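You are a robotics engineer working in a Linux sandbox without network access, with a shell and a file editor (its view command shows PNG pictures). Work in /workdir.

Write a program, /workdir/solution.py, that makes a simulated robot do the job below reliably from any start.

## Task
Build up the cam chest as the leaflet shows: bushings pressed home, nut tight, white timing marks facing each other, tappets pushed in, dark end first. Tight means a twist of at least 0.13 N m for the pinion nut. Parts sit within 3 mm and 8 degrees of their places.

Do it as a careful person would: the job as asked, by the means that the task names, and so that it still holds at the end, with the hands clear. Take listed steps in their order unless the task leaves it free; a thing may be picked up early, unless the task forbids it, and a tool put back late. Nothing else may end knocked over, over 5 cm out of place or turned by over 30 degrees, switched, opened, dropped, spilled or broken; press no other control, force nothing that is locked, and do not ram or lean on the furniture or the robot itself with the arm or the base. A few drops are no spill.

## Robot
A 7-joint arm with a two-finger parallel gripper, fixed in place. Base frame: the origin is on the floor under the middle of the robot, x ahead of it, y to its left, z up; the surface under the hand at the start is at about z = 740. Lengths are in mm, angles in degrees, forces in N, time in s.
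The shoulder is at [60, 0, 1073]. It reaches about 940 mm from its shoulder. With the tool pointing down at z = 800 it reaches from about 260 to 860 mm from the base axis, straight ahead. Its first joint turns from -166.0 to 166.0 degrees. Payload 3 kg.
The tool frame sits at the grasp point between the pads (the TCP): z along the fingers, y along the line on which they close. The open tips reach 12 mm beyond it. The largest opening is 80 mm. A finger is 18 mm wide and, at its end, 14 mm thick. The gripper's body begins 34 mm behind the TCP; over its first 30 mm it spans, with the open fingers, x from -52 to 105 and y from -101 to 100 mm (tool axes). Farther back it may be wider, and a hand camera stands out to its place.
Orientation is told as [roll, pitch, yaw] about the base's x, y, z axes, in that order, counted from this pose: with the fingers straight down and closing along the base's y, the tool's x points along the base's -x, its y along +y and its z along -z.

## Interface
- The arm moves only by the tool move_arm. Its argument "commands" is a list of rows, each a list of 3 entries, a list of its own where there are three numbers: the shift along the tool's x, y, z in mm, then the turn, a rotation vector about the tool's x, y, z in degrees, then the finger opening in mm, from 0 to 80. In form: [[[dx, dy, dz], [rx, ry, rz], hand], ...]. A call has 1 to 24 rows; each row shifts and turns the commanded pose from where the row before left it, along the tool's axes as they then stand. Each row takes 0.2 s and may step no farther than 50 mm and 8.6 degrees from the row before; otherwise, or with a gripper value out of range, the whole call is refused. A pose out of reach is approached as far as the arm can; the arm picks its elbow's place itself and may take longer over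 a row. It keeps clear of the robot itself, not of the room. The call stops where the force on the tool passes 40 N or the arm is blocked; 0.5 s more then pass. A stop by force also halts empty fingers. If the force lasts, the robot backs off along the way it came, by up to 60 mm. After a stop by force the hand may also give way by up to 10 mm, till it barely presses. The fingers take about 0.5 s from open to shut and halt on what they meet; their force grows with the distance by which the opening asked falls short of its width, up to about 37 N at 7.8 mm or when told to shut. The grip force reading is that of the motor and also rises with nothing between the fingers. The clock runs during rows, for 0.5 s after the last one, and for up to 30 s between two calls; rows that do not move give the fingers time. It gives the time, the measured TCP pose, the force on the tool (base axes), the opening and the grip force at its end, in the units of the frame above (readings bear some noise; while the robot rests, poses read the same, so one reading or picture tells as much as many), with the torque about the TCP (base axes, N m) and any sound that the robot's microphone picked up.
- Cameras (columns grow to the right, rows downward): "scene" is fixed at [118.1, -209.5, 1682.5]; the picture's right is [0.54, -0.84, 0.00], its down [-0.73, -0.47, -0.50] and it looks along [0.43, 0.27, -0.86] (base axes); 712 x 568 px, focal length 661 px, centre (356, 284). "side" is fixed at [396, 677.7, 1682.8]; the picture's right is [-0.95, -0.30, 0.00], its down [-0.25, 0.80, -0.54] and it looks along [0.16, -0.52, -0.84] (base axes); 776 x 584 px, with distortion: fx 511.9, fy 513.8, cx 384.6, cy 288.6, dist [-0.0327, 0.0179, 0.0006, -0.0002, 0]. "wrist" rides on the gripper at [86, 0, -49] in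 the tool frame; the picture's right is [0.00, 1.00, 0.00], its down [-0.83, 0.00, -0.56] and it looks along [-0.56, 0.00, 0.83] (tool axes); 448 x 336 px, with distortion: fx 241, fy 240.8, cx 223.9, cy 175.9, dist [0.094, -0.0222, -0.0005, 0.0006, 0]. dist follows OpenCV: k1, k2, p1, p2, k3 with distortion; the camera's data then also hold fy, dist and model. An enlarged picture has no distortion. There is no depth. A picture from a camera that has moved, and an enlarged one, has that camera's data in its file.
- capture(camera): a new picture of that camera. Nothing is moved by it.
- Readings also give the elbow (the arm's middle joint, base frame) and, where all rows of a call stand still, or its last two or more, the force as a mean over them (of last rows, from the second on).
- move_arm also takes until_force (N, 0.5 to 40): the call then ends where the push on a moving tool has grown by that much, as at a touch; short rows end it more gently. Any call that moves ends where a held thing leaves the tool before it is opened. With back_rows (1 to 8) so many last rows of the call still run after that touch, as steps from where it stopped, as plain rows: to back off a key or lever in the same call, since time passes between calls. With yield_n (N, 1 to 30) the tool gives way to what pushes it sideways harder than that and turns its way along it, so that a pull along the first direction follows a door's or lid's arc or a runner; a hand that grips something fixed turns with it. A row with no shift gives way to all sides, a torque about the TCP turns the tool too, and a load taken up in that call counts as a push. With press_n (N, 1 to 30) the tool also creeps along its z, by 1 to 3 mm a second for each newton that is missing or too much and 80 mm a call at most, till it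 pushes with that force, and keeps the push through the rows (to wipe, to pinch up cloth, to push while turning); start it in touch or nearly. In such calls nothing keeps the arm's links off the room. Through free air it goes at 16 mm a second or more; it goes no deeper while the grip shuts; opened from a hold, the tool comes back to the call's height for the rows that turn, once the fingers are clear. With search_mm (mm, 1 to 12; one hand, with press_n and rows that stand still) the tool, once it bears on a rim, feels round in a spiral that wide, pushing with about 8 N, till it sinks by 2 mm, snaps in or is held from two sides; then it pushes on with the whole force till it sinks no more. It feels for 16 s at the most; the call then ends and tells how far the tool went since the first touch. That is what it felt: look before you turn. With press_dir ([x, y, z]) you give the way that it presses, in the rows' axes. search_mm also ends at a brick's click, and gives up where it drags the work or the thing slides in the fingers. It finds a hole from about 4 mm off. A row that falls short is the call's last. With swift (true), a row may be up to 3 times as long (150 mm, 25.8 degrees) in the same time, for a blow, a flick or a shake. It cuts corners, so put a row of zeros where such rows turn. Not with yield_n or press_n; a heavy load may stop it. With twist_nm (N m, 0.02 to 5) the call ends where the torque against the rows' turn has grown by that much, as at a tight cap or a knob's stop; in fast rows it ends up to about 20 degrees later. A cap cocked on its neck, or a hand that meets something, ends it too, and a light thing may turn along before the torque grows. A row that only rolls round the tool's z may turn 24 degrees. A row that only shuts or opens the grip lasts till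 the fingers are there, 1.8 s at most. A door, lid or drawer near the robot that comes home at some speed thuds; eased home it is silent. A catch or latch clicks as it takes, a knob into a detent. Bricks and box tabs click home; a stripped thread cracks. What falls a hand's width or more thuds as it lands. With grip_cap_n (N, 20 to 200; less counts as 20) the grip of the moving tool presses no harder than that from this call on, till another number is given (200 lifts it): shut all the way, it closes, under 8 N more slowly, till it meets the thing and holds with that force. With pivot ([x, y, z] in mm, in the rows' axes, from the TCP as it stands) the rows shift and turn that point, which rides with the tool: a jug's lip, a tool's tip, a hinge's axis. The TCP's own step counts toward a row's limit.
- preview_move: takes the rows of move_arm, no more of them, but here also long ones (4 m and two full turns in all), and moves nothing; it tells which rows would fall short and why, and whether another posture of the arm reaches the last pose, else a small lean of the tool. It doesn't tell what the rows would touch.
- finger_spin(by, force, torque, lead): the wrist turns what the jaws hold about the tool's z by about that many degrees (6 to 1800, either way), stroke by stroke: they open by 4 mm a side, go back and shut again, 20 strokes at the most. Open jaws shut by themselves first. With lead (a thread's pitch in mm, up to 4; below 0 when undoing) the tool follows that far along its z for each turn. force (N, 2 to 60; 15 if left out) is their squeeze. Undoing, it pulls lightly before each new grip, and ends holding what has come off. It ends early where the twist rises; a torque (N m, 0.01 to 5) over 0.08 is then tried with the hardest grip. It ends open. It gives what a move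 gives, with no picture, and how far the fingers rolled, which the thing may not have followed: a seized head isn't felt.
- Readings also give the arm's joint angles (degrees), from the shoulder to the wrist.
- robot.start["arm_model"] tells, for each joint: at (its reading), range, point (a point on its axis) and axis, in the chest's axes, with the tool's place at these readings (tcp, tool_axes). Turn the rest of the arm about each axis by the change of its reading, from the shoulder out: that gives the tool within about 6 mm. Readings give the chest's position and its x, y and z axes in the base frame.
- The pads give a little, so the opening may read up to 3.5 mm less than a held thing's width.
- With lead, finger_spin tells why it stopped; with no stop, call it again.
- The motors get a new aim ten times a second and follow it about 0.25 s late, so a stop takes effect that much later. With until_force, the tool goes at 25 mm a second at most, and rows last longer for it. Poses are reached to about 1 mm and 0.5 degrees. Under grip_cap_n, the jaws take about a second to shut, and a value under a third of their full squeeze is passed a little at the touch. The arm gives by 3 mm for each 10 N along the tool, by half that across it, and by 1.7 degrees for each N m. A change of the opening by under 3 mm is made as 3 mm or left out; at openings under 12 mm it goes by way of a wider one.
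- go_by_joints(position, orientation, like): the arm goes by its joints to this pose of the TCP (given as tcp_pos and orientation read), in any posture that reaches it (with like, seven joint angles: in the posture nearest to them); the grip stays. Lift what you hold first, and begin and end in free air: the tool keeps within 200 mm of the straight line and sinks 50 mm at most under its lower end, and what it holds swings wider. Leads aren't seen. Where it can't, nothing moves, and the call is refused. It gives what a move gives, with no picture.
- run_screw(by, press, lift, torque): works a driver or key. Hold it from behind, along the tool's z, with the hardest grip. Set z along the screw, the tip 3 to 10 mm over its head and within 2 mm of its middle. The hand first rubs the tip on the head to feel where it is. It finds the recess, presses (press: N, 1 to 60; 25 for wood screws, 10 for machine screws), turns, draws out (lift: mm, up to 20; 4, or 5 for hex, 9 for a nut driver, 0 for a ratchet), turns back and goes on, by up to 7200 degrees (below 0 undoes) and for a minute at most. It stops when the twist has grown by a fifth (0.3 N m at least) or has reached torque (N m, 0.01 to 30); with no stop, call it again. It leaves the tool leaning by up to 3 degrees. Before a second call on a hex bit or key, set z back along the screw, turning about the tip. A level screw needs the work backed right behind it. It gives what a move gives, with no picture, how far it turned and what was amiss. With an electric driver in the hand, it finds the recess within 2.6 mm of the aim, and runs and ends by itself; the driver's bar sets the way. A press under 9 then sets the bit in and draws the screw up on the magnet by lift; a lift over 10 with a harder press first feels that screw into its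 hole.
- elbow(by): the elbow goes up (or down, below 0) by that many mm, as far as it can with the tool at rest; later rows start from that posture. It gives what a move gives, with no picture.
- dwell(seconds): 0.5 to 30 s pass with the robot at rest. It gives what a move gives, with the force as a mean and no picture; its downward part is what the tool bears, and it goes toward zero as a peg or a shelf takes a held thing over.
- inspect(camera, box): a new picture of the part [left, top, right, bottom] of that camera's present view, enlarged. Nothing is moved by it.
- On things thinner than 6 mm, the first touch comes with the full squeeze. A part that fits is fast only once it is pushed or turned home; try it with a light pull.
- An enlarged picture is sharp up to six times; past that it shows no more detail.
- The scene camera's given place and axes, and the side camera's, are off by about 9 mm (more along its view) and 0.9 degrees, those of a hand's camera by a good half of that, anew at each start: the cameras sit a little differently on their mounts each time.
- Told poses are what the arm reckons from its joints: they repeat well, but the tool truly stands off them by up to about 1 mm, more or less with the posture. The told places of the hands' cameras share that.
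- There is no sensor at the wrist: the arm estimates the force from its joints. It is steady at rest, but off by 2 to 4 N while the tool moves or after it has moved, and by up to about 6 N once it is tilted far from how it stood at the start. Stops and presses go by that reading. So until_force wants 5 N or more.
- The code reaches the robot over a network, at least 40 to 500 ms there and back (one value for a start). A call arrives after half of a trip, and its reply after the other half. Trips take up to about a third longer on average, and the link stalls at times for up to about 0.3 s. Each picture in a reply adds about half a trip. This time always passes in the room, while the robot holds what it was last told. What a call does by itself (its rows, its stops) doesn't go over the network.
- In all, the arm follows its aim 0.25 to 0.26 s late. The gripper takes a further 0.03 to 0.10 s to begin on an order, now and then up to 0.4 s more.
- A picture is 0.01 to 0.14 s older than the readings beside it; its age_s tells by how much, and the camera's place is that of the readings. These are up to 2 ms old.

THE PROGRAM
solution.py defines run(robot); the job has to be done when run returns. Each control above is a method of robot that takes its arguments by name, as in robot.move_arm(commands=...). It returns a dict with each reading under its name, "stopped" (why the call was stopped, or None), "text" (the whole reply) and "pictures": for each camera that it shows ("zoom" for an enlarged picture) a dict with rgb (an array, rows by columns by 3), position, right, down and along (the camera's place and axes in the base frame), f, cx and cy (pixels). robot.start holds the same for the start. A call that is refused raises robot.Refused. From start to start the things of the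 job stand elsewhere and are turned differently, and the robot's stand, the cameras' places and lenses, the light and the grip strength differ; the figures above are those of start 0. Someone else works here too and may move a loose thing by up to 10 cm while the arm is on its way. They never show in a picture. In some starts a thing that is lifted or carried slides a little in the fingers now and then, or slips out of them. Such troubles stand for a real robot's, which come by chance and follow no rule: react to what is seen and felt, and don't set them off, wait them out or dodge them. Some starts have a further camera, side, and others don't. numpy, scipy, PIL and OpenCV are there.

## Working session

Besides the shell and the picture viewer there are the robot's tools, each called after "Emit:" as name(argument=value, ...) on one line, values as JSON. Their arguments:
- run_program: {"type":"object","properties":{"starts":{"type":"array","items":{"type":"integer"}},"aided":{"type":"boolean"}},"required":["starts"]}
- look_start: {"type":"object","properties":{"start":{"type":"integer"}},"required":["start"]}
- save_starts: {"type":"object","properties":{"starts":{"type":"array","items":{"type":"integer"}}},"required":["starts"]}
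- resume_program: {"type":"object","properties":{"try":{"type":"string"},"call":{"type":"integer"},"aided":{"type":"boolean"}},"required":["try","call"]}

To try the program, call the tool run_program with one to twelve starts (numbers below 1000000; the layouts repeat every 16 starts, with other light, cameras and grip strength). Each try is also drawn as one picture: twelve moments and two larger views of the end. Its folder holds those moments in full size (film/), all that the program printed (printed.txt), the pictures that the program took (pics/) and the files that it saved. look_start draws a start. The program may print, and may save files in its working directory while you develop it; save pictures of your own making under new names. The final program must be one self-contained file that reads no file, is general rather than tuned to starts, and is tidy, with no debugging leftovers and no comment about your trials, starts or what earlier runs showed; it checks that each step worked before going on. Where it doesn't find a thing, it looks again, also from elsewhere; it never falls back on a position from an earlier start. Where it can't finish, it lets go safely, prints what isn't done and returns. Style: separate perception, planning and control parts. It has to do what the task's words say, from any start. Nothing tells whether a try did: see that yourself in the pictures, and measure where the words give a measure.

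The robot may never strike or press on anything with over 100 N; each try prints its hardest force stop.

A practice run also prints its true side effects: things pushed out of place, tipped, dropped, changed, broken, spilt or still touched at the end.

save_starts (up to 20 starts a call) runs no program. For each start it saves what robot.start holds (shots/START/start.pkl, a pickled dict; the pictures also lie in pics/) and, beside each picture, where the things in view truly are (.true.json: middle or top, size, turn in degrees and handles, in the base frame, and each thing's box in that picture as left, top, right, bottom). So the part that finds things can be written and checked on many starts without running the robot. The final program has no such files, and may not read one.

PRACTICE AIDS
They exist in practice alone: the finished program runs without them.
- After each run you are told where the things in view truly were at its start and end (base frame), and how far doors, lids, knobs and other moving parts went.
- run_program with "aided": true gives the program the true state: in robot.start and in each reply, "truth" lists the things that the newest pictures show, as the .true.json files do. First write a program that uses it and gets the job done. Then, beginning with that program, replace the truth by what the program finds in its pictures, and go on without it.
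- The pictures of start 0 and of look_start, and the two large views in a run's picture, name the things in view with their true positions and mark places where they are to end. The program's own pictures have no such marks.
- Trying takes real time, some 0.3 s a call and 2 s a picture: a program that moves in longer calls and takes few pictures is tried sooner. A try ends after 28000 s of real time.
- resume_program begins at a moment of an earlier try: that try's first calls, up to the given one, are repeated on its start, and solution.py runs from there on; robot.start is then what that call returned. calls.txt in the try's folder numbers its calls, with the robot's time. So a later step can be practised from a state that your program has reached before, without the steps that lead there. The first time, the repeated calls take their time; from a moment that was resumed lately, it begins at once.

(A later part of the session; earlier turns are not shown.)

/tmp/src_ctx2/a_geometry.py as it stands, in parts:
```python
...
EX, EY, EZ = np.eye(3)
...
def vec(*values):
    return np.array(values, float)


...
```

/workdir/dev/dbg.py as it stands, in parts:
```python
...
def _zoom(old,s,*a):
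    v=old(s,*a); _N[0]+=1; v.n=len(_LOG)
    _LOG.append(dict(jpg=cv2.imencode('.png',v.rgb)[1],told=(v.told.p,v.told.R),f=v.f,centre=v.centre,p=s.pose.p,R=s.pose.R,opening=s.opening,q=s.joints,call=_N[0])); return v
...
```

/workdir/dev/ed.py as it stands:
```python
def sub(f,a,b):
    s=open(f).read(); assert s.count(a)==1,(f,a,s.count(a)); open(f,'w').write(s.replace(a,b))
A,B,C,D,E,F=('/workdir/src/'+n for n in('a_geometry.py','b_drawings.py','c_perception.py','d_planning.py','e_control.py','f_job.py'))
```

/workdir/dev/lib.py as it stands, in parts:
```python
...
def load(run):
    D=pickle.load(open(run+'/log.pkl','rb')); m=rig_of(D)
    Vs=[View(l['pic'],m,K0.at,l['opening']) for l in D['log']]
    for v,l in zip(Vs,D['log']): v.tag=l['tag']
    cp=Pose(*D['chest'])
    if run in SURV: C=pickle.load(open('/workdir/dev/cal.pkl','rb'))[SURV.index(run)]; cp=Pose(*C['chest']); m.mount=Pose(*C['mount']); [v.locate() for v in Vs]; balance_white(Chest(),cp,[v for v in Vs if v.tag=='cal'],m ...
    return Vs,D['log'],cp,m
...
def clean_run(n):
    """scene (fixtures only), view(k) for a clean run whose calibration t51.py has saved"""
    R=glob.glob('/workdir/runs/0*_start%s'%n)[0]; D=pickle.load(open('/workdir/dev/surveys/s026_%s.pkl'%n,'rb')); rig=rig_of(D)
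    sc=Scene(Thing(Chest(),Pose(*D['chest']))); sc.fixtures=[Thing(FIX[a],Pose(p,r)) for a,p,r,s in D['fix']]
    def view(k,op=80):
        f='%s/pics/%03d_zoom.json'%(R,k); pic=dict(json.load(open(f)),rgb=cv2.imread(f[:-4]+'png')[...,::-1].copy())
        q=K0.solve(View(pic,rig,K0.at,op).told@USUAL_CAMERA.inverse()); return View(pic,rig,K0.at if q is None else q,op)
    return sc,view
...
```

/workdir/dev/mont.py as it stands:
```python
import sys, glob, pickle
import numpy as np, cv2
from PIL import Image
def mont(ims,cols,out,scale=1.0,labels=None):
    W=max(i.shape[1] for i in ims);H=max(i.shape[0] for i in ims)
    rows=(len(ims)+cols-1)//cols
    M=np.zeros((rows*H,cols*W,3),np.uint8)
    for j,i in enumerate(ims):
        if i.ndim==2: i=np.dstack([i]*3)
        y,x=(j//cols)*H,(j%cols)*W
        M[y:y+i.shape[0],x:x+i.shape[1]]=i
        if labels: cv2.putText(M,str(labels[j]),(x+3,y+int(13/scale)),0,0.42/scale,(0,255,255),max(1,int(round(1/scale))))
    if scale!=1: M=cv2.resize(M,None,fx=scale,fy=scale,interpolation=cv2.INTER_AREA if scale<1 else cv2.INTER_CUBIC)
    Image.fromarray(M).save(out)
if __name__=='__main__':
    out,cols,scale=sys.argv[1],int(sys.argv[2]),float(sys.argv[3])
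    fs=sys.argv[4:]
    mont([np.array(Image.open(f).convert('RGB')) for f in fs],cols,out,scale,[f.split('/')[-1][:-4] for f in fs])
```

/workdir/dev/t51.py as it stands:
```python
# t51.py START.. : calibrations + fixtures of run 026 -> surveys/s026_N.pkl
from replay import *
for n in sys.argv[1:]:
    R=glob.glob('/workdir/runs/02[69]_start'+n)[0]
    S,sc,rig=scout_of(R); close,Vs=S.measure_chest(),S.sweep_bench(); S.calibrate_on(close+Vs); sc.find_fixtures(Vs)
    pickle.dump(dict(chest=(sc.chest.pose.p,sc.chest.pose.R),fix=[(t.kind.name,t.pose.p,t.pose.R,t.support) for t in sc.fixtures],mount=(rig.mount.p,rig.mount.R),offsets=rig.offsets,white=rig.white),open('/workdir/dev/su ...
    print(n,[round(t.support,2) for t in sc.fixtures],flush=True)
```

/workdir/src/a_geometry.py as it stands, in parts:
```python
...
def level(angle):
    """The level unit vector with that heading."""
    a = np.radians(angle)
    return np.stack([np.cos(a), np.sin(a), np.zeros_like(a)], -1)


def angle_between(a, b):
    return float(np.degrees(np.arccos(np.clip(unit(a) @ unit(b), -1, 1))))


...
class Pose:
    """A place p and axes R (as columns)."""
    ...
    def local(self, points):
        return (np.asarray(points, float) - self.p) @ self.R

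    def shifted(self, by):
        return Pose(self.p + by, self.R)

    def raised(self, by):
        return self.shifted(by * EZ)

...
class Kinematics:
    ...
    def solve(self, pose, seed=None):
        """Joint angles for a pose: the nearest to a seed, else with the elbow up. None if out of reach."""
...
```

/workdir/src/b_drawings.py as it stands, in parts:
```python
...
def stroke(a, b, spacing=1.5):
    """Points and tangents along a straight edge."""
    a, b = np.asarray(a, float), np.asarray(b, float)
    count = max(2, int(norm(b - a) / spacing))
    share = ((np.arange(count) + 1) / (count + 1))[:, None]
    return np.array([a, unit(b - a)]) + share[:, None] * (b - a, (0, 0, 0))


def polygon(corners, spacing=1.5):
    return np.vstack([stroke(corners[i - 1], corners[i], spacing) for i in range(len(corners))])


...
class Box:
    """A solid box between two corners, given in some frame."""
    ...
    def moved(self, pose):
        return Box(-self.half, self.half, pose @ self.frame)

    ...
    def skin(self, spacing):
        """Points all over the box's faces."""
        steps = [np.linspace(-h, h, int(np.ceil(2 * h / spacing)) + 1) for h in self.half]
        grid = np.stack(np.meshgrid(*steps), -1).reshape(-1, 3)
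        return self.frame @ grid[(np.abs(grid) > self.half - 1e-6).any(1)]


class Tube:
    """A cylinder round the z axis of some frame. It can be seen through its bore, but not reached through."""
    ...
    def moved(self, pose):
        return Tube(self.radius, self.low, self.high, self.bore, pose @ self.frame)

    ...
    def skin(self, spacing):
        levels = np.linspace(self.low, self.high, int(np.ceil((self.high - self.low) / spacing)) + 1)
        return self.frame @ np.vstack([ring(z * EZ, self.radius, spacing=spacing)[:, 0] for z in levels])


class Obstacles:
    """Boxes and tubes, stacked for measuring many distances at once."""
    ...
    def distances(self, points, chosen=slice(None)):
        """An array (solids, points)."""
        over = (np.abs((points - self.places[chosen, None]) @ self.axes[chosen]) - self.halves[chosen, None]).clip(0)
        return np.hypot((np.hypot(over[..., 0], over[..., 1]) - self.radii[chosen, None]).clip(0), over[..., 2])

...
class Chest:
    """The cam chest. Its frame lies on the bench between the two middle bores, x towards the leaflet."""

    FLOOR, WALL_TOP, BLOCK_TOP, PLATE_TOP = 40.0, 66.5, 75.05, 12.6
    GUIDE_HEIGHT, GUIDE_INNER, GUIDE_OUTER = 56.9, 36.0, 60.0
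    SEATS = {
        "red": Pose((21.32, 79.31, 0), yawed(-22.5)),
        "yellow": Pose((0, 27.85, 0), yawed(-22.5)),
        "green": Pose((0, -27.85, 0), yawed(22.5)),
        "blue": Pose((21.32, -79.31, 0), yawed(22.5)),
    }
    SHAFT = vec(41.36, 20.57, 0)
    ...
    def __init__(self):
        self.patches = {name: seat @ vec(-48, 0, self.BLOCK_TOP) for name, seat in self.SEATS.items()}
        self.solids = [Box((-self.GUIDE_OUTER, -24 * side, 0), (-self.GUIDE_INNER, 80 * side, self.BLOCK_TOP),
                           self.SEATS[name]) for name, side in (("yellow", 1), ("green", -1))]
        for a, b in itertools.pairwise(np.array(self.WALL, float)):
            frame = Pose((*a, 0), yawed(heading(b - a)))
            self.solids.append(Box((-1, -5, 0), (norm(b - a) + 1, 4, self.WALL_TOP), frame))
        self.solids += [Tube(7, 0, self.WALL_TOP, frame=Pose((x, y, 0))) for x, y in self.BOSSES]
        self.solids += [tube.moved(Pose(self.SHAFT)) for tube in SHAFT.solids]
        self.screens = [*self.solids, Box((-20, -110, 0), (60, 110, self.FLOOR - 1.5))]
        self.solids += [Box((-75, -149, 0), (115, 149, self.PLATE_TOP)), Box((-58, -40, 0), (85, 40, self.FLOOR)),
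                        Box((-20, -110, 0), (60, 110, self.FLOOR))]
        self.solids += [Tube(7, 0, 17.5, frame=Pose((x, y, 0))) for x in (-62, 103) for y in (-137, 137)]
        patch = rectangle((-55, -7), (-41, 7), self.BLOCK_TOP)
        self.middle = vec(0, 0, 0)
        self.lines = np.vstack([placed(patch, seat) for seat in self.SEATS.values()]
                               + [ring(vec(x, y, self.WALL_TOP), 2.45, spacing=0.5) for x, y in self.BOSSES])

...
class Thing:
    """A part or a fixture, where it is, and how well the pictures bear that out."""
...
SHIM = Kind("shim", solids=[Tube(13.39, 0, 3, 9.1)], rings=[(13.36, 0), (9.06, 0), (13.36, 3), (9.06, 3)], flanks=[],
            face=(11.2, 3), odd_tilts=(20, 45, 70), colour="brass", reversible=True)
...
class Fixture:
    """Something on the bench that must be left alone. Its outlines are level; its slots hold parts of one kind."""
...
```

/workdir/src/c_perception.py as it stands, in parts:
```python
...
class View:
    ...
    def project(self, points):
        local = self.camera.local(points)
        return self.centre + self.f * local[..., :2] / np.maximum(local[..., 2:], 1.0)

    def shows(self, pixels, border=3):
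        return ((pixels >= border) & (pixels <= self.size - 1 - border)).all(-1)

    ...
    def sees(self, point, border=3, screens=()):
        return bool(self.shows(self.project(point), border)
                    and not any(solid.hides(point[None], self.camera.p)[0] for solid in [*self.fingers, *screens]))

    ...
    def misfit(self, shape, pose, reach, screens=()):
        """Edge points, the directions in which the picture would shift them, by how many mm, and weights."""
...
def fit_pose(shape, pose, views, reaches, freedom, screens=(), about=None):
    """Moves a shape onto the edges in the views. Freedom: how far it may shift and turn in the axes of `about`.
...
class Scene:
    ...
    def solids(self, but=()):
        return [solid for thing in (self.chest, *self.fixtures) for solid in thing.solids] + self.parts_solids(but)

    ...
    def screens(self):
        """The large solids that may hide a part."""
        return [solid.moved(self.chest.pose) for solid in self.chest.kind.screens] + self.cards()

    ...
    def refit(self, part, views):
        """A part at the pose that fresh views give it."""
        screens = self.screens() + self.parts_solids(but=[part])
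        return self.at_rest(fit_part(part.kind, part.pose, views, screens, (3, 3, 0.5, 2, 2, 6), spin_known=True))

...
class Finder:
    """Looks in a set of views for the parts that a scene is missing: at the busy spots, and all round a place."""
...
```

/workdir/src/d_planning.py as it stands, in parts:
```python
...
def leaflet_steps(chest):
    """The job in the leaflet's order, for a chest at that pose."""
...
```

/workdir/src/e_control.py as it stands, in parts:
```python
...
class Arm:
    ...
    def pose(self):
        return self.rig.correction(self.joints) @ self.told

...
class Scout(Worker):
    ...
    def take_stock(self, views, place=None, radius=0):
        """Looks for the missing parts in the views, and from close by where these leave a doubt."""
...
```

View /tmp/a.png

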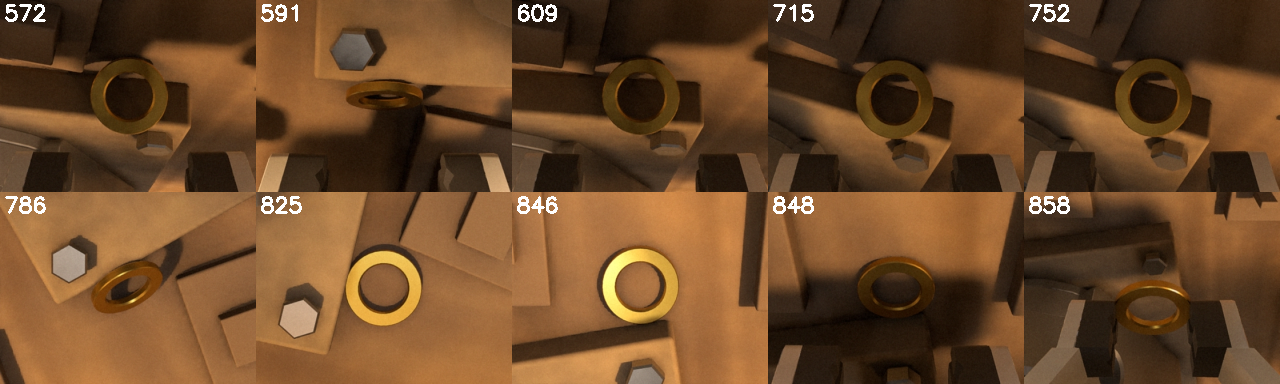

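```bash
cd /workdir/dev && cat > t61.py <<'E'
from lib import *
for n in (2018,2013,2022):
    sc,view=clean_run(n); C=sc.chest.pose; R=glob.glob('/workdir/runs/0*_start%s'%n)[0]
    ks=[int(f[-13:-10]) for f in sorted(glob.glob(R+'/pics/*_zoom.json'))]
    Vs=[view(k) for k in ks[1:75]]
    for name,a,b,ax in (('y-',(-70,-149),(110,-149),1),('y+',(-70,149),(110,149),1),('x-',(-75,-140),(-75,140),0),('x+',(115,-140),(115,140),0)):
        F=Fixture('e',[],[stroke((*a,12.6),(*b,12.6))]); pose=C
        for reach in (3,2,1.5,1,1,.7):
            pts,dirs,gaps,w=map(np.concatenate,zip(*[v.misfit(F,pose,reach,sc.chest.kind.screens and [s.moved(C) for s in sc.chest.kind.screens]) for v in Vs]))
            A=np.c_[dirs@C.R[:,ax],dirs[:,2]]; s=np.linalg.solve(A.T*w@A+np.eye(2)*.1,A.T*w@gaps); pose=pose.shifted(s[0]*C.R[:,ax]+s[1]*EZ)
        print(n,name,C.local(pose.p).round(1),len(w),w.mean().round(2))
sc,view=clean_run(2018); C=sc.chest.pose
for vs in ((563,565,567),(570,572),(589,591),(570,572,589,591,651,653),(581,583,586)):
    Vs=[view(n) for n in vs]; sc.loose=[]; steps=leaflet_steps(C); sc.fitted=[Thing(s.kind,s.home) for s in steps[:14]]
    if vs[0]==563: Finder(sc,Vs).take_stock(); p=[q for q in sc.loose if q.kind is SHIM][0]; r=p
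    else: r=sc.refit(p,Vs)
    print(vs,C.local(r.middle),angle_between(r.pose.axis,EZ),r.support,'gap to plate',Obstacles([s for s in sc.chest.solids]).distances(r.solids[0].skin(1)).min())
E
python3 t61.py; sed -n 330,711p ../src/c*.py
```

```text
2018 y- [ 0.  -0.7  4. ] 1178 0.85
2018 y+ [0.  0.5 4.1] 1135 0.77
2018 x- [ 0.2 -0.   4.2] 2524 0.7
2018 x+ [-0.6 -0.   4.4] 1657 0.73
2013 y- [-0.  -0.5  4.2] 1134 0.89
2013 y+ [-0.   0.5  4.3] 1155 0.78
2013 x- [0.3 0.  4.3] 2531 0.79
2013 x+ [-0.8  0.   4.3] 1816 0.74
2022 y- [-0.  -0.6  4.2] 1247 0.89
2022 y+ [-0.   0.5  3.9] 1194 0.53
2022 x- [0.2 0.  4.5] 2535 0.76
2022 x+ [-0.9  0.   4.5] 1760 0.67
(563, 565, 567) [ -50.99 -157.32   11.38] 51.23025927354864 0.5410042972684228 gap to plate 4.093661126592464
(570, 572) [ -51.14 -157.7    11.46] 51.49722619771911 0.7431260340535348 gap to plate 4.374446757586183
(589, 591) [ -51.04 -156.95   11.63] 52.23541855743652 0.6448801623620086 gap to plate 4.198063158664444
(570, 572, 589, 591, 651, 653) [ -51.04 -157.19   11.49] 52.13445364240495 0.6790763892943281 gap to plate 4.268850688930346
(581, 583, 586) [ -51.   -157.4    11.42] 51.544013959302696 0.5396688692784192 gap to plate 4.210824679030888
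    def fit(start):
        return fit_pose(plate, start, list(shown), (2, 1.5, 1, 0.6), (4, 4, 0, 0, 0, 3), screens)

    if len(shown) < 2 or (staying := fit(tray.pose)[1]) > Finder.PRESENT:
        return tray
    pivot, shifts = np.vstack(list(shown.values())).mean(0), range(-36, 37, 6)
    fits = [fit(tray.pose.turned(yawed(yaw), pivot) @ Pose((x, y, 0)))
            for x, y, yaw in itertools.product(shifts, shifts, range(-14, 15, 7))]
    pose, support = max(fits, key=lambda found: found[1] - 0.002 * norm(found[0].p - tray.pose.p))
    return replace(tray, pose=pose) if support > max(Finder.SURE, 2 * staying + 0.15) else tray


def peaks(score, spacing, least):
    """The pixels with the highest scores, best first, no two nearer than the spacing."""
    score, found = score.astype(np.float32), []
    while (best := cv2.minMaxLoc(score))[1] > least:
        found.append(best[3])
        cv2.circle(score, best[3], int(spacing), least - 1, -1)
    return np.array(found, int).reshape(-1, 2)


def busy_spots(view, height, known):
    """Pixels round which edges of all directions gather, as at a small part, away from the known solids."""
    scale = view.scale(view.onto_level(view.size / 2, height))
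    clear = view.clear_of([*known, *view.fingers])
    grain = grain_of(view.smooth, 2.0)
    grain *= np.abs(grain) * clear
    layers = np.dstack([grain.real, grain.imag, np.abs(grain)])
    real, imaginary, size = cv2.split(cv2.GaussianBlur(layers, (0, 0), 7 * scale))
    busy = size - np.hypot(real, imaginary)
    return peaks(busy * (busy > 0.85 * ndimage.maximum_filter(busy, int(9 * scale))), 16 * scale, 0.045)


def spots_round(view, place, radius):
    """Evenly spread pixels within about that many mm of a place."""
    steps = np.arange(-radius, radius + 1, 20)
    pixels = view.project(place) + view.scale(place) * np.array(list(itertools.product(steps, steps)))
    return pixels[view.shows(pixels)]


def whiteness(kind, pose, views, screens):
    """For each degree round a gear's face: how much whiter it is than to either side, and how many views show it."""
    face = (kind.face[1] + 0.3) * EZ
    spots = pose @ (np.array(kind.mark_radii)[:, None, None] * level(DEGREES) + face).reshape(-1, 3)
    total, count = np.zeros(360), np.zeros(360)
    for view in views:
        eye, pixels = view.camera.p, view.project(spots).reshape(-1, 360, 2)
        hidden = np.any([solid.hides(spots, eye) for solid in [*Thing(kind, pose).solids, *view.fingers, *screens]], 0)
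        seen = (view.shows(pixels) & ~hidden.reshape(-1, 360)).all(0) & (unit(eye - pose @ face) @ pose.axis > 0.2)
        pale = np.log((view.sample(pixels) / view.rig.white).min(-1) + 8)
        contrast = pale - np.maximum(np.roll(pale, 14, 1), np.roll(pale, -14, 1))
        total += seen * np.sort(contrast, 0)[:3].mean(0).clip(0)
        count += seen
    return ndimage.gaussian_filter1d(total / (count + 0.5), 3, mode="wrap"), count


def marks_seen(kind, pose, views, screens):
    """For each mark whose place is in plain sight, whether it is seen there."""
    white, count = whiteness(kind, pose, views, screens)
    places = (np.abs(wrap(DEGREES - mark)) < 10 for mark in kind.marks)
    return [white[place].max() > 0.12 for place in places if count[place].all()]


def spin_by_marks(kind, pose, views, screens=()):
    """Turns a gear about its axis till its white marks lie where the views show them. Also gives how plain they are."""
    white, count = whiteness(kind, pose, views, screens)
    evidence = white - 0.25 * max(white.max(), 0.3) * count / (count + 0.5)
    score = sum(np.interp(DEGREES + mark, DEGREES, evidence, period=360) for mark in kind.marks)
    spin = DEGREES[score.argmax()]
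    return pose @ Pose(R=yawed(spin)), score.max() - score[np.abs(wrap(DEGREES - spin)) > 20].max()


def marked_side(kind, pose, views, screens):
    """A gear whose two sides differ only by a mark, turned over if the side that should bear it is seen bare."""
    def evidence(way):
        facing = np.mean([np.clip(2 * unit(view.camera.p - way.p) @ way.axis, 0, 1) for view in views] or 0)
        return spin_by_marks(kind, way, views, screens)[1] - 0.15 * facing

    return max(pose, pose @ Pose(kind.length * EZ, turn(180 * level(kind.marks[0]))), key=evidence)


def placed_along(kind, pose, views):
    """A part that is easily misplaced along its axis or end for end, where the views agree best with it."""
    options = []
    for way in (pose, pose @ Pose(kind.length * EZ, turn(180 * EX))):
        traces = [(view, *view.trace(kind, way)) for view in views]
        for shift in np.outer(0.7 * np.arange(-kind.length, kind.length), way.axis):
            score = sum(view.agreement(view.project(points + shift), normals, np.zeros((1, 2)))[0]
                        for view, points, _, normals in traces)
            options.append((score, way.shifted(shift)))
    return max(options, key=lambda option: option[0])[1]


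def fit_part(kind, pose, views, screens=(), freedom=(4, 4, 4, 15, 15, 15), about=None, spin_known=False):
    """A part at its exact pose, from a rough one. A known spin counts unless a mark is seen to be missing."""
    pose, _ = fit_pose(kind, pose, views, (2.5, 2, 1.5, 1.5, 1, 1), freedom, screens, about)
    starts = [pose]
    if kind.marks and pose.axis[2] > -0.1:
        starts = [pose] * (spin_known and all(marks_seen(kind, pose, views, screens)))
        starts.append(spin_by_marks(kind, pose, views, screens)[0])
    fits = [fit_pose(kind, start, views, (1.5, 1, 0.7, 0.5, 0.4, 0.4), freedom, screens, about) for start in starts]
    return Thing(kind, *max(fits, key=lambda fit: fit[1]))


def sight_in_hand(kind, hold, contact, view, screens):
    """A held part's pose in the tool's frame, as a view shows it. It may have slid or turned between the pads.

    One view tells little of distances along its line of sight, so any but an upright slide counts only if it is plain.
    """
    held = view.tool @ hold
    pads = Pose(held @ contact, view.tool.R @ turn(heading(view.tool.R[2, ::-2]) * EY))
    if len(view.trace(kind, held, screens)[0]) < 40:
        return hold

    def best_fit(starts, slide):
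        starts = [held.turned(turn(pitch * pads.R[:, 1]), pads.p).shifted(pads.R @ (aside, 0, up))
                  for aside, up, pitch in starts]
        freedom = (slide, 0.15, 3, 0.5, 6, 2)
        fits = [fit_pose(kind, start, [view], (2.5, 2, 1.5, 1, 1, 0.7, 0.5, 0.4), freedom, screens, pads)
                for start in starts]
        return max(((support - 0.004 * norm(pose.p - held.p) - 0.003 * angle_between(pose.axis, held.axis), pose)
                    for pose, support in fits), key=lambda found: found[0])

    merit, pose = best_fit(itertools.product([0], (0, 3, -3, -6, -9), [0]), 0.3)
    freer = best_fit(itertools.product([0], (0, -4, 4), (0, -10, 10)), 4)
    if max(merit, freer[0]) < Finder.SURE:
        freer = best_fit(itertools.product((-7, 0, 7), (-9, -3, 3, 9), range(-45, 46, 15)), 4)
    if freer[0] > merit + 0.07:
        merit, pose = freer
    return view.tool.inverse() @ pose if merit > Finder.PRESENT else hold


def rest_axes(kind, tilt):
    """The ways that a part may be turned when it rests with this tilt."""
    if tilt % 180 == 0:
        return [turn(tilt * EY) @ yawed(spin) for spin in kind.spins]
    yaws = range(0, 180 if kind.reversible and tilt == 90 else 360, 12 if 30 < tilt < 150 else 24)
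    return [yawed(yaw) @ turn(tilt * EY) @ yawed(30) for yaw in yaws]


def hunch_at(kind, tilt, view, pixel, ground, reach=12):
    """The resting pose near that pixel that agrees best with one view, and its score."""
    axes, anchor = rest_axes(kind, tilt), kind.face[1] * EZ if kind.colour in PAINTS else kind.middle
    rise = ((axes[0] @ anchor)[2] - kind.lowest(axes[0])) * EZ
    spot = ground.hit(view.camera.p - rise, view.rays(pixel)) + rise
    scale = view.scale(spot)
    steps = np.arange(-int(reach * scale), int(reach * scale) + 1, 2 if scale * kind.radius > 22 else 1)
    shifts = np.stack(np.meshgrid(steps, steps), -1).reshape(-1, 2)
    best = (-1.0, None)
    for R in axes:
        _, pixels, normals = view.trace(kind, Pose(spot - R @ anchor, R))
        every = 1 + len(pixels) // 90
        scores = view.agreement(pixels[::every], normals[::every], shifts)
        if scores.max() > best[0]:
            best = (scores.max(), Pose(view.onto_level(pixel + shifts[scores.argmax()], spot[2]) - R @ anchor, R))
    return best


def sweep(kind, pose, view, views, screens, bench):
    """Slides a pose found in one view along its line of sight till the other views agree best with it."""
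    middle = pose @ kind.middle
    sight = view.camera.p - middle
    lifts = np.arange(max(-24, round(bench - pose.p[2] - kind.lowest(pose.R)) - 6), 46)[:, None] * sight / sight[2]
    scores, count = np.zeros(len(lifts)), 0.5
    for other in views:
        if norm(other.told.p - view.told.p) > 20 and other.sees(middle, 8, screens):
            _, pixels, normals = other.trace(kind, pose)
            scores += other.agreement(pixels, normals, other.project(middle + lifts) - other.project(middle))
            count += 1
    best = (scores - 0.002 * np.abs(lifts[:, 2])).argmax()
    return scores[best] / count, pose.shifted(lifts[best])


def has_its_colour(kind, pose, views):
    """Whether the part's face has its colour in half of the views. Tipped metal mirrors the bench, so it passes."""
    if kind.colour not in PAINTS and pose.axis[2] < 0.7:
        return True
    votes = []
    for view in views:
        spots = unhidden(ring((kind.face[1] + 0.1) * EZ, kind.face[0]), pose.local(view.camera.p), kind.solids)
        pixels = view.project(unhidden(placed(spots, pose), view.camera.p, view.fingers)[:, 0])
        if view.shows(pixels).sum() > 5:
            colour = np.median(view.sample(pixels[view.shows(pixels)][None]), 1, keepdims=True)
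            votes += [colour_mask(colour / view.rig.white, kind.colour).item()] * bool(colour.max() < 250)
    return 2 * sum(votes) >= len(votes)


def credit(kind, pose, views, screens):
    """How far a fit's support can be trusted: fully only if several views show much of the part, in its colour."""
    shares = [len(view.trace(kind, pose, screens)[0]) / len(kind.edges(pose.local(view.camera.p))) for view in views]
    return min(1.0, np.minimum(shares, 0.55).sum() / 0.8) * (1.0 if has_its_colour(kind, pose, views) else 0.5)


def make_out(kind, pose, views, screens):
    """A part that is thought to be at about that pose, with as much support as can be trusted."""
    part = fit_part(kind, pose, views, screens)
    if kind is PINION:
        part = fit_part(kind, marked_side(kind, part.pose, views, screens), views, screens)
    elif kind in (BUSHING, TAPPET):
        rival = fit_part(kind, placed_along(kind, part.pose, views), views, screens)
        part = max(part, rival, key=lambda fit: fit.support)
    return replace(part, support=part.support * credit(kind, part.pose, views, screens))


def balance_white(chest, pose, views, rig):
    """Takes the bare metal between the chest's coloured patches as grey."""
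    spots = pose @ np.array([seat @ vec(-48.3, y, chest.BLOCK_TOP) for seat in chest.SEATS.values() for y in (-14, 14)])
    colours = np.vstack([view.sample(view.project(spots)[None])[0][[view.sees(spot) for spot in spots]]
                         for view in views])
    rig.white = np.median(colours / colours.max(1, keepdims=True).clip(1), 0)


class Ground:
    """What a lost part may have come down on: the bench, the chest and the parts that are in it."""

    def __init__(self, scene):
        self.levels = scene.bench + np.arange(104, -1, -2)
        self.obstacles = Obstacles([solid for thing in (scene.chest, *scene.fitted) for solid in thing.solids])

    def hit(self, start, way=-EZ):
        points = start + np.outer((self.levels - start[2]) / min(way[2], -1e-3), way)
        return points[np.r_[(self.obstacles.distances(points[:-1]) == 0).any(0), True].argmax()]


class Scene:
    """What is known to be on the bench."""

    LOW, HIGH = (-280, -520), (330, 530)

    def __init__(self, chest):
        self.chest, self.fixtures, self.loose, self.fitted = chest, [], [], []

    @property
    def bench(self):
        return self.chest.pose.p[2]

    def missing(self, kind):
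        return NEEDED[kind] - sum(part.kind is kind for part in self.loose + self.fitted)

    def loose_ones(self, kind):
        return [part for part in self.loose if part.kind is kind]

    def is_in_chest(self, part):
        return self.chest.kind.SPACE.distance(self.chest.pose.local(part.middle)) < 0

    def forget(self, part):
        self.loose.remove(min(self.loose, key=lambda known: norm(known.middle - part.middle)))

    def parts_solids(self, but=()):
        return [solid for part in self.loose + self.fitted if part not in but for solid in part.solids]

    def solids(self, but=()):
        return [solid for thing in (self.chest, *self.fixtures) for solid in thing.solids] + self.parts_solids(but)

    def at_rest(self, part):
        """A fitted pose made square to the bench if it nearly is, and kept out of it."""
        pose, tilt = part.pose, angle_between(part.pose.axis, EZ)
        if abs(wrap(tilt, 90)) < 5:
            square = yawed(heading(pose.axis)) @ turn((tilt - wrap(tilt, 90)) * EY) @ EZ
            pose = pose.turned(swing(pose.axis, square), pose @ (part.kind.face[1] * EZ))
        return Thing(part.kind, pose.raised(max(0, self.bench - pose.p[2] - part.kind.lowest(pose.R))), part.support)

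    def screens(self):
        """The large solids that may hide a part."""
        return [solid.moved(self.chest.pose) for solid in self.chest.kind.screens] + self.cards()

    def cards(self):
        return [thing.solids[0] for thing in self.fixtures if thing.kind is LEAFLET]

    def refit(self, part, views):
        """A part at the pose that fresh views give it."""
        screens = self.screens() + self.parts_solids(but=[part])
        return self.at_rest(fit_part(part.kind, part.pose, views, screens, (3, 3, 0.5, 2, 2, 6), spin_known=True))

    def showing(self, part, views):
        """The views that have a part's place in plain sight."""
        screens = self.screens() + self.parts_solids(but=[part])
        return [view for view in views if view.sees(part.middle, 30, screens)]

    def still_there(self, part, views):
        seen = self.refit(part, views)
        return seen.support > Finder.PRESENT and norm(seen.middle - part.middle) < 4

    def recount(self, views):
        """Follows the trays that have been nudged, and forgets the parts whose places are seen empty."""
        self.fixtures = [follow_tray(thing, views, self.screens()) if thing.kind in TRAYS else thing
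                         for thing in self.fixtures]
        self.loose = [part for part in self.loose
                      if len(near := self.showing(part, views)) < 2 or self.still_there(part, near)]

    def lined_up(self, part, way, views):
        """A part as the views show it in that place or up to some way out of it, or None."""
        kind, home, screens = part.kind, part.pose, self.screens() + self.parts_solids()
        freedom = (0.2, 0.2, 3, 0.5, 0.5, 6)
        seen = max((fit_part(kind, home @ Pose(out * EZ, yawed(spin)), views, screens, freedom, home, spin_known=True)
                    for out in np.arange(0, way, 4) for spin in kind.spins), key=lambda fit: fit.support)
        return seen if seen.support > Finder.PRESENT else None

    def shows_timing(self, part, views):
        """Whether the views show a part's white marks, if it has any, where its pose has them."""
        if not part.kind.marks:
            return True
        seen = marks_seen(part.kind, part.pose, views, self.screens() + self.parts_solids())
        return any(seen) and all(seen)

    def find_fixtures(self, views):
        """Finds the leaflet and the trays, and the parts that lie in the trays' slots."""
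        frame = self.chest.pose
        self.fixtures = [find_fixture(LEAFLET, views, frame, (120, -350), (350, 350), np.arange(-30, 30, 0.7))]
        for fixture in TRAYS:
            found = find_fixture(fixture, views, frame, self.LOW, self.HIGH, range(0, 180, 3), self.fixtures)
            self.fixtures.append(found)
            for pose in [found.pose @ slot for slot in fixture.slots]:
                near = [view for view in views if view.sees(pose.p)]
                part = fit_part(fixture.load, pose, near, freedom=(3, 3, 2, 3, 3, 3))
                if part.support > Finder.PRESENT:
                    self.loose.append(self.at_rest(part))


class Finder:
    """Looks in a set of views for the parts that a scene is missing: at the busy spots, and all round a place."""

    SURE, PRESENT, DOUBTFUL = 0.41, 0.33, 0.2

    def __init__(self, scene, views, place=None, radius=0):
        self.scene, self.views, self.screens, self.ground = scene, views, scene.screens(), Ground(scene)
        self.hints = [(view, pixel) for view in views if place is not None
                      for pixel in spots_round(view, place, radius)]
        self.spots = {view: busy_spots(view, scene.bench + 10, self.screens) for view in views}
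        self.pass_over(scene.parts_solids())

    def pass_over(self, solids):
        """Drops the busy spots that these solids account for."""
        for view, solid in itertools.product(self.views, solids):
            pixels = self.spots[view]
            self.spots[view] = pixels[~solid.hides(view.onto_level(pixels, self.scene.bench), view.camera.p, 7)]

    def leads(self, kind, tilt):
        if kind.colour in PAINTS and tilt < 80:
            return [(view, view.project(spot)) for view in self.views
                    for spot in colour_spots(view, kind.colour, self.scene.bench + 45, 150, 3500)
                    if view.sees(spot, 0, self.scene.cards())]
        return [(view, pixel) for view, pixels in self.spots.items() for pixel in pixels] + self.hints

    def candidates(self, kind, tilt):
        """Parts of that kind that seem to rest with about that tilt, best supported first."""
        hunches = [(*hunch_at(kind, tilt, view, pixel, self.ground), view) for view, pixel in self.leads(kind, tilt)]
        swept = [(score, *sweep(kind, pose, view, self.views, self.screens, self.scene.bench))
                 for score, pose, view in sorted(hunches, key=lambda hunch: -hunch[0])[:60]]
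        parts, screens = [], self.screens + self.scene.parts_solids()
        for _, _, pose in sorted(swept, key=lambda hunch: -hunch[0] - 1.5 * hunch[1]):
            middle = pose @ kind.middle
            earlier = [part.support for part in parts if norm(part.middle - middle) < 10]
            is_open = len(earlier) < 3 and max(earlier, default=0) < 0.48
            if len(parts) < 12 and is_open and not self.is_known(Thing(kind, pose)):
                near = [view for view in self.views if view.sees(middle, 5, self.screens)]
                parts.append(make_out(kind, pose, near, screens))
        return sorted(parts, key=lambda part: -part.support)

    def is_known(self, part):
        return any(known.kind is part.kind and norm(known.middle - part.middle) < 6
                   for known in self.scene.loose + self.scene.fitted)

    def is_new(self, part):
        """Whether a part takes up room that nothing else does."""
        scene = self.scene
        solids = [*scene.chest.solids, *scene.parts_solids(), *(fixture.solids[0] for fixture in scene.fixtures)]
        room = min(2, part.kind.length - 4)
        return not self.is_known(part) and all(solid.distance(part.middle) > room for solid in solids)

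    def take_stock(self):
        """Adds the missing parts that the views show beyond doubt to the scene, and gives the doubtful ones."""
        doubtful = []
        for rank, kind in itertools.product(range(5), NEEDED):
            if rank < len(kind.tilts) and self.scene.missing(kind):
                for part in self.candidates(kind, kind.tilts[rank]):
                    if part.support > self.SURE and self.scene.missing(kind) and self.is_new(part):
                        self.scene.loose.append(self.scene.at_rest(part))
                        self.pass_over(part.solids)
                    elif part.support > self.DOUBTFUL:
                        doubtful.append(part)
        return sorted(filter(self.is_new, doubtful), key=lambda part: -part.support)
```

```bash
cd /workdir/dev && cat > t62.py <<'E'
from lib import *
def best_z(Vs,lines,frame,zs,screens):
    out=[]
    for z in zs:
        F=Fixture('e',[],[lines]); pose=frame.raised(z)
        m=[v.misfit(F,pose,.4,screens) for v in Vs if v.shows(v.project(pose@lines[::5,0])).any()]
        w=np.concatenate([a[3] for a in m]); out.append(w.mean() if len(w) else 0)
    return np.array(out)
for n in (2018,2022):
    sc,view=clean_run(n); C=sc.chest.pose; R=glob.glob('/workdir/runs/0*_start%s'%n)[0]
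    ks=[int(f[-13:-10]) for f in sorted(glob.glob(R+'/pics/*_zoom.json'))]
    Vs=[view(k) for k in ks[1:75]]; S=sc.screens()
    for x,y in itertools.product((-62,103),(-137,137)):
        best=(0,)
        near=[v for v in Vs[:30] if v.sees(C@vec(x,y,20),20,S)]
        for r,yaw,z in itertools.product((5.5,6.5),(0,15,30,45),(17,20,23,26)):
            F=Fixture('e',[],[polygon(r*level(np.arange(6)*60.+yaw),.7)])
            p,s=fit_pose(F,C@Pose((x,y,z)),near,(1.5,1,.7,.5,.4),(2,2,2,0,0,8),S)
            if s>best[0]: best=(round(s,2),r,C.local(p.p).round(1))
        print(n,'bolt',best)
    for t in sc.fixtures[1:]:
        near=[v for v in Vs if v.sees(t.pose.p,0,S)]
        F=Fixture('e',[],[t.kind.outlines[0]]); best=max((fit_pose(F,t.pose.raised(dz),near,(1.5,1,.7,.5,.4),(2,2,2,0,0,2),S) for dz in (-3,0,3,6)),key=lambda f:f[1])
        print(n,t.kind.name,t.pose.local(best[0].p).round(1),round(best[1],2),len(near))
E
time python3 t62.py
```

```text
2018 bolt (0.62, 6.5, array([ -63.1, -138.4,   23. ]))
2018 bolt (0.54, 6.5, array([-63.3, 138.2,  23.3]))
2018 bolt (0.66, 6.5, array([ 103.1, -138.6,   22.8]))
2018 bolt (0.61, 6.5, array([103. , 137.9,  23.4]))
2018 tappet tray [-0.3 -0.3 -0.7] 0.47 8
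2018 shim tray [-0.1 -0.2 -0.6] 0.59 13
2018 gear tray [ 0.   0.  -0.6] 0.73 15
2018 bushing tray [-0.1 -0.  -1. ] 0.67 9
2018 worm tray [ 0.2 -0.1 -0.5] 0.54 14
2022 bolt (0.6, 6.5, array([ -62.9, -138.1,   23.6]))
2022 bolt (0.62, 6.5, array([-63.4, 137.9,  23.6]))
2022 bolt (0.59, 6.5, array([ 103. , -138.3,   23.1]))
2022 bolt (0.47, 6.5, array([103. , 137.6,  23.4]))
2022 tappet tray [-0.1 -0.3 -0.5] 0.45 12
2022 shim tray [-0.2 -0.1 -0.1] 0.48 14
2022 gear tray [-0.   0.1 -0.3] 0.8 13
2022 bushing tray [ 0.1  0.1 -0.1] 0.46 9
2022 worm tray [ 0.3 -0.1 -0.3] 0.56 12
real	0m8.461s
user	0m8.467s
sys	0m0.123s
```

```bash
cd /workdir && grep -n "blocked" src/*.py | head && cat > dev/e.py <<'E'
from ed import *
sub(B,"40.0, 66.5, 75.05, 12.6","40.0, 66.5, 75.05, 16.8")
sub(B,"Box((-75, -149, 0), (115, 149, self.PLATE_TOP))","Box((-75, -150, 0), (115, 150, self.PLATE_TOP))")
sub(B,"Tube(7, 0, 17.5, frame=Pose((x, y, 0))) for x in (-62, 103) for y in (-137, 137)","Tube(7, 0, 23.5, frame=Pose((x, y, 0))) for x in (-63, 103) for y in (-138, 138)")
E
cd dev && python3 e.py; grep -n "PLATE_TOP\|23.5" ../src/*.py; ls; ls surveys | head -80 | tr '\n' ' '; head -3 t5[0-4].py t4[0-4].py t3[5-9].py | cut -c1-200
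```

```text
src/d_planning.py:144:    `tried` holds the tool's poses in a step's earlier moves, `blocked` those that the fingers couldn't get to.
src/d_planning.py:151:        self.tried, self.blocked, self.leeway = [], [], self.LEEWAYS[0]
src/d_planning.py:154:        self.tried, self.blocked = [], []
src/d_planning.py:253:        Each time that the fingers are blocked at a place, they are given more room there.
src/d_planning.py:256:        cost = self.cost(tool, grip.opening, obstacles, 1.5 * sum(norm(tool.p - pose.p) < 30 for pose in self.blocked))
src/e_control.py:327:            self.planner.blocked.append(tool)
../src/b_drawings.py:141:    FLOOR, WALL_TOP, BLOCK_TOP, PLATE_TOP = 40.0, 66.5, 75.05, 16.8
../src/b_drawings.py:165:        self.solids += [Box((-75, -150, 0), (115, 150, self.PLATE_TOP)), Box((-58, -40, 0), (85, 40, self.FLOOR)),
../src/b_drawings.py:167:        self.solids += [Tube(7, 0, 23.5, frame=Pose((x, y, 0))) for x in (-63, 103) for y in (-138, 138)]
a.py
ba.pkl
bak
base0.py
cal.pkl
cases.pkl
ctl0.py
dbg.py
dr.sh
drop.py
e.py
ed.py
go_on.py
lg.sh
lib.py
lint.py
m1.py
m10.py
m2.py
m3.py
m4.py
m5.py
m6.py
m7.py
m8.py
m9.py
meas.py
mont.py
mosaic.py
moves0.pkl
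moves1.pkl
moves10.pkl
moves11.pkl
moves12.pkl
moves13.pkl
moves14.pkl
moves15.pkl
moves2.pkl
moves3.pkl
moves4.pkl
moves5.pkl
moves6.pkl
moves7.pkl
moves8.pkl
moves9.pkl
par5.pkl
prof.py
replay.py
scene0.pkl
scene1.pkl
scene10.pkl
scene11.pkl
scene12.pkl
scene13.pkl
scene14.pkl
scene15.pkl
scene2.pkl
scene3.pkl
scene4.pkl
scene5.pkl
scene6.pkl
scene7.pkl
scene8.pkl
scene9.pkl
show.py
sum.sh
surveys
t1.py
t10.py
t11.py
t12.py
t13.py
t14.py
t15.py
t16.py
t17.py
t18.py
t19.py
t2.py
t20.py
t21.py
t22.py
t23.py
t24.py
t25.py
t26.py
t27.py
t28.py
t29.py
t3.py
t30.py
t31.py
t32.py
t33.py
t34.py
t35.py
t36.py
t37.py
t38.py
t39.py
t4.py
t40.py
t41.py
t42.py
t43.py
t44.py
t45.py
t46.py
t47.py
t48.py
t49.py
t5.py
t50.py
t51.py
t52.py
t53.py
t54.py
t55.py
t56.py
t57.py
t58.py
t59.py
t6.py
t60.py
t61.py
t62.py
t7.py
t8.py
t9.py
two.sh
v1.py
v2.py
v3.py
v4.py
v5.py
v6.py
v7.py
why.py
x0.py
x_1.py
x_2004.py
x_keys.py
x_lean.py
x_shim.py
x_survey.py
full_2022.pkl s026_2000.pkl s026_2001.pkl s026_2002.pkl s026_2003.pkl s026_2004.pkl s026_2005.pkl s026_2008.pkl s026_2011.pkl s026_2013.pkl s026_2018.pkl s026_2022.pkl s2004.pkl ==> t50.py <==
# t50.py RUN.. : whole survey replay, timing and result
from replay import *
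import resource

==> t51.py <==
# t51.py START.. : calibrations + fixtures of run 026 -> surveys/s026_N.pkl
from replay import *
for n in sys.argv[1:]:

==> t52.py <==
from lib import *
R='/workdir/runs/026_start2004'
D=pickle.load(open('/tmp/s2004.pkl','rb')); rig=rig_of(D)

==> t53.py <==
from t52 import *
sc=scene(); tray=sc.fixtures[3]; plate=Fixture('p',[],tray.kind.outlines[:1]); ims=[]
for ns in [(235,238,240),(262,265,267),(290,292,294),(297,299,301),(324,326,328),(343,345,348),(439,441,443)]:

==> t54.py <==
# follow_tray: false alarms and recoveries on run 026's look_round triples
from lib import *
rng=np.random.default_rng(1)

==> t40.py <==
# collect failed plans into cases.pkl and draw height maps
from lib import *
def cases():

==> t41.py <==
from why import *
sc,st,p,P,ob=case(7); cp=sc.chest.pose; g=GRIPS[SHIM][0]
xs=range(80,35,-6) ; ys=range(int(sys.argv[1]),int(sys.argv[2]),-10)

==> t42.py <==
# plan the cases of cases.pkl
from why import *
from t39 import show

==> t43.py <==
# collect dry-planned moves -> moves{L}.pkl
from lib import *
K=Kinematics(pickle.load(open('/workdir/shots/1/start.pkl','rb')))

==> t44.py <==
from lib import *
K=Kinematics(pickle.load(open('/workdir/shots/1/start.pkl','rb')))
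def moves(k):

==> t35.py <==
# replay Finder on logged stock events: t35.py RUN firstview..
from lib import *
cv2.setNumThreads(1)

==> t36.py <==
from lib import *
K=Kinematics(pickle.load(open('/workdir/shots/1/start.pkl','rb')))
for run,i in (('014_start13',3),('014_start14',6),('014_start10',7)):

==> t37.py <==
# all tappets found by Finder in run 015: both ways round, supports and brightness of the ends
from lib import *
cv2.setNumThreads(1)

==> t38.py <==
from lib import *
K=Kinematics(pickle.load(open('/workdir/shots/1/start.pkl','rb')))
for run,call,stop in (('013_start2',396,(396.6,257.4,946)),('014_start10',352,(402,102.7,935)),('015_start38',539,(-76.8,-583.3,954.8)),('015_start45',476,(740.9,152.1,952.7))):

==> t39.py <==
# replay plans that gave None: t39.py RUN..
from lib import *
K=Kinematics(pickle.load(open('/workdir/shots/1/start.pkl','rb')))
```

```bash
cd /workdir/dev && cat t43.py; cat t42.py; cat why.py | head -30; cat t44.py | head -12
```

```text
# collect dry-planned moves -> moves{L}.pkl
from lib import *
K=Kinematics(pickle.load(open('/workdir/shots/1/start.pkl','rb')))
def _th(t): return (t.kind.name,t.pose.p,t.pose.R,t.support)
def _sc(s): return dict(chest=(s.chest.pose.p,s.chest.pose.R),fix=[_th(t) for t in s.fixtures],loose=[_th(t) for t in s.loose],fitted=[_th(t) for t in s.fitted])
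for k in map(int,sys.argv[1:]):
    sc=load_scene(k); P=Planner(K,sc); cp=sc.chest.pose; out=[]; t=time.time()
    for st in leaflet_steps(cp):
        for i in range(5):
            mv=P.plan(st)
            if not mv: print('FAIL',k,st.name); break
            sc.forget(mv.part)
            if isinstance(mv,Drag): sc.loose.append(Thing(mv.part.kind,mv.part.pose.shifted(mv.way[-1]))); print('DRAG',k,st.name); continue
            goal=st.mouth(mv.target) if mv.final else mv.target
            out.append(dict(step=st.name,scene=_sc(sc),part=_th(mv.part),tool=(mv.tool.p,mv.tool.R),goal=(goal.p,goal.R),width=mv.grip.width,final=mv.final))
            if mv.final: break
            sc.loose.append(Thing(mv.part.kind,settled(mv.part.kind,mv.target,mv.tilt)))
        sc.fitted.append(Thing(st.kind,st.home))
    pickle.dump(out,open(f'moves{k}.pkl','wb')); print(k,len(out),round(time.time()-t),flush=True)
# plan the cases of cases.pkl
from why import *
from t39 import show
for i in map(int,sys.argv[1:]):
    sc,st,p,P,ob=case(i); cp=sc.chest.pose
    for _ in range(4):
        t=time.time(); mv=P.plan(st); print(i,show(mv,cp),'lee',P.leeway,'%.0fs'%(time.time()-t),flush=True)
        if not isinstance(mv,Drag): break
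        sc.forget(mv.part); sc.loose.append(Thing(mv.part.kind,mv.part.pose.shifted(mv.way[-1])))
from lib import *
from collections import Counter
K=Kinematics(pickle.load(open('/workdir/shots/1/start.pkl','rb')))
def case(i):
    run,name,s=pickle.load(open('cases.pkl','rb'))[i]; sc=scn(s); cp=sc.chest.pose; st=[s for s in leaflet_steps(cp) if s.name==name][0]
    p=min(sc.loose_ones(st.kind),key=lambda p:norm(p.middle-cp.p)); return sc,st,p,Planner(K,sc),Obstacles(sc.solids(but=[p]))
def why(P,tool,opening,ob):
    if tool.axis[2]>-.4 or K.is_too_far(tool): return 'far'
    f,b=tool@finger_points(opening),tool@BODY_POINTS
    if f[:,2].min()<P.scene.bench+.7 or b[:,2].min()<P.scene.bench+6: return 'bench'
    if (ob.gaps(f)<1).any(): return 'fing'
    if (ob.gaps(b)<6).any(): return 'body%d'%ob.gaps(b).min()
    a=K.solve(P.hover(tool)); j=K.solve(tool,a)
    if min(K.margin(a),K.margin(j))<3: return 'ik'
    if P.arm_gap(j,ob)<0: return 'arm'
    if not P.can_rise(tool,a): return 'rise'
    return 'ok'
if __name__=='__main__':
  for i in map(int,sys.argv[1:]):
    sc,st,p,P,ob=case(i); g=GRIPS[p.kind][0]; cp=sc.chest.pose
    print(i,p.kind.name,'z %.1f'%(p.pose.p[2]-sc.bench),'leaflet',cp.local(sc.fixtures[0].pose.p).round(),Counter(why(P,g.tool_on(p,s,-angle_between(p.pose.axis,EZ),g.bites[1]),g.opening,ob) for s in range(0,360,10)))
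    t=time.time(); T=P.touches(p,ob); print('   touches',len(T),[round(c,1) for c,_ in T[:3]],'%.0fs'%(time.time()-t))
from lib import *
K=Kinematics(pickle.load(open('/workdir/shots/1/start.pkl','rb')))
def moves(k):
    for m in pickle.load(open(f'moves{k}.pkl','rb')):
        sc=scn(m['scene']); P=Planner(K,sc); part=th(m['part']); tool=Pose(*m['tool']); hold=tool.inverse()@part.pose
        start=tool.raised(22); q=K.solve(start,K.solve(P.hover(tool))); goal=Pose(*m['goal']).raised(25)@hold.inverse()
        yield m,sc,P,part,q,start,goal,[hold@s.skin(10) for s in part.kind.solids]
if __name__=='__main__':
  for k in map(int,sys.argv[1:]):
    o=[]; t=time.time()
    for m,sc,P,part,q,start,goal,load in moves(k):
        a,*v,b=P.low_way(q,start,goal,round(m['width']),load)
```

```bash
cd /workdir/dev && mkdir -p oldmoves && cp moves*.pkl oldmoves/ && export OMP_NUM_THREADS=1 OPENBLAS_NUM_THREADS=1 && (python3 t43.py 0 1 2 3 4 5 6 7 > /tmp/p1.txt 2>&1 & python3 t43.py 8 9 10 11 12 13 14 15 > /tmp/p2.txt 2>&1; wait); cat /tmp/p1.txt /tmp/p2.txt; python3 - <<'E'
import pickle
for k in range(16):
    a,b=(pickle.load(open(f'/workdir/dev/{d}moves{k}.pkl','rb')) for d in ('oldmoves/',''))
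    print(k,len(a),len(b),[m['step'] for m in a if not m['final']],[m['step'] for m in b if not m['final']])
E
```

```text
0 22 37
1 20 15
2 21 21
3 20 15
4 20 17
5 21 24
6 20 15
7 21 22
8 22 31
9 20 17
10 19 13
11 23 23
12 20 16
13 22 23
14 21 16
15 22 30
0 22 22 ['green bushing', 'blue bushing', 'blue bushing'] ['green bushing', 'blue bushing', 'blue bushing']
1 20 20 ['pinion'] ['pinion']
2 21 21 ['blue bushing', 'pinion'] ['blue bushing', 'pinion']
3 20 20 ['yellow cam gear'] ['yellow cam gear']
4 20 20 ['blue bushing'] ['blue bushing']
5 21 21 ['blue bushing', 'nut'] ['blue bushing', 'nut']
6 20 20 ['worm'] ['worm']
7 21 21 ['blue bushing', 'nut'] ['blue bushing', 'nut']
8 22 22 ['green bushing', 'blue bushing', 'nut'] ['green bushing', 'blue bushing', 'nut']
9 20 20 ['nut'] ['nut']
10 19 19 [] []
11 23 23 ['blue bushing', 'worm', 'worm', 'pinion'] ['blue bushing', 'worm', 'worm', 'pinion']
12 20 20 ['nut'] ['nut']
13 22 22 ['blue bushing', 'pinion', 'nut'] ['blue bushing', 'pinion', 'nut']
14 21 21 ['pinion', 'nut'] ['pinion', 'nut']
15 22 22 ['blue bushing', 'blue bushing', 'worm'] ['blue bushing', 'blue bushing', 'worm']
```

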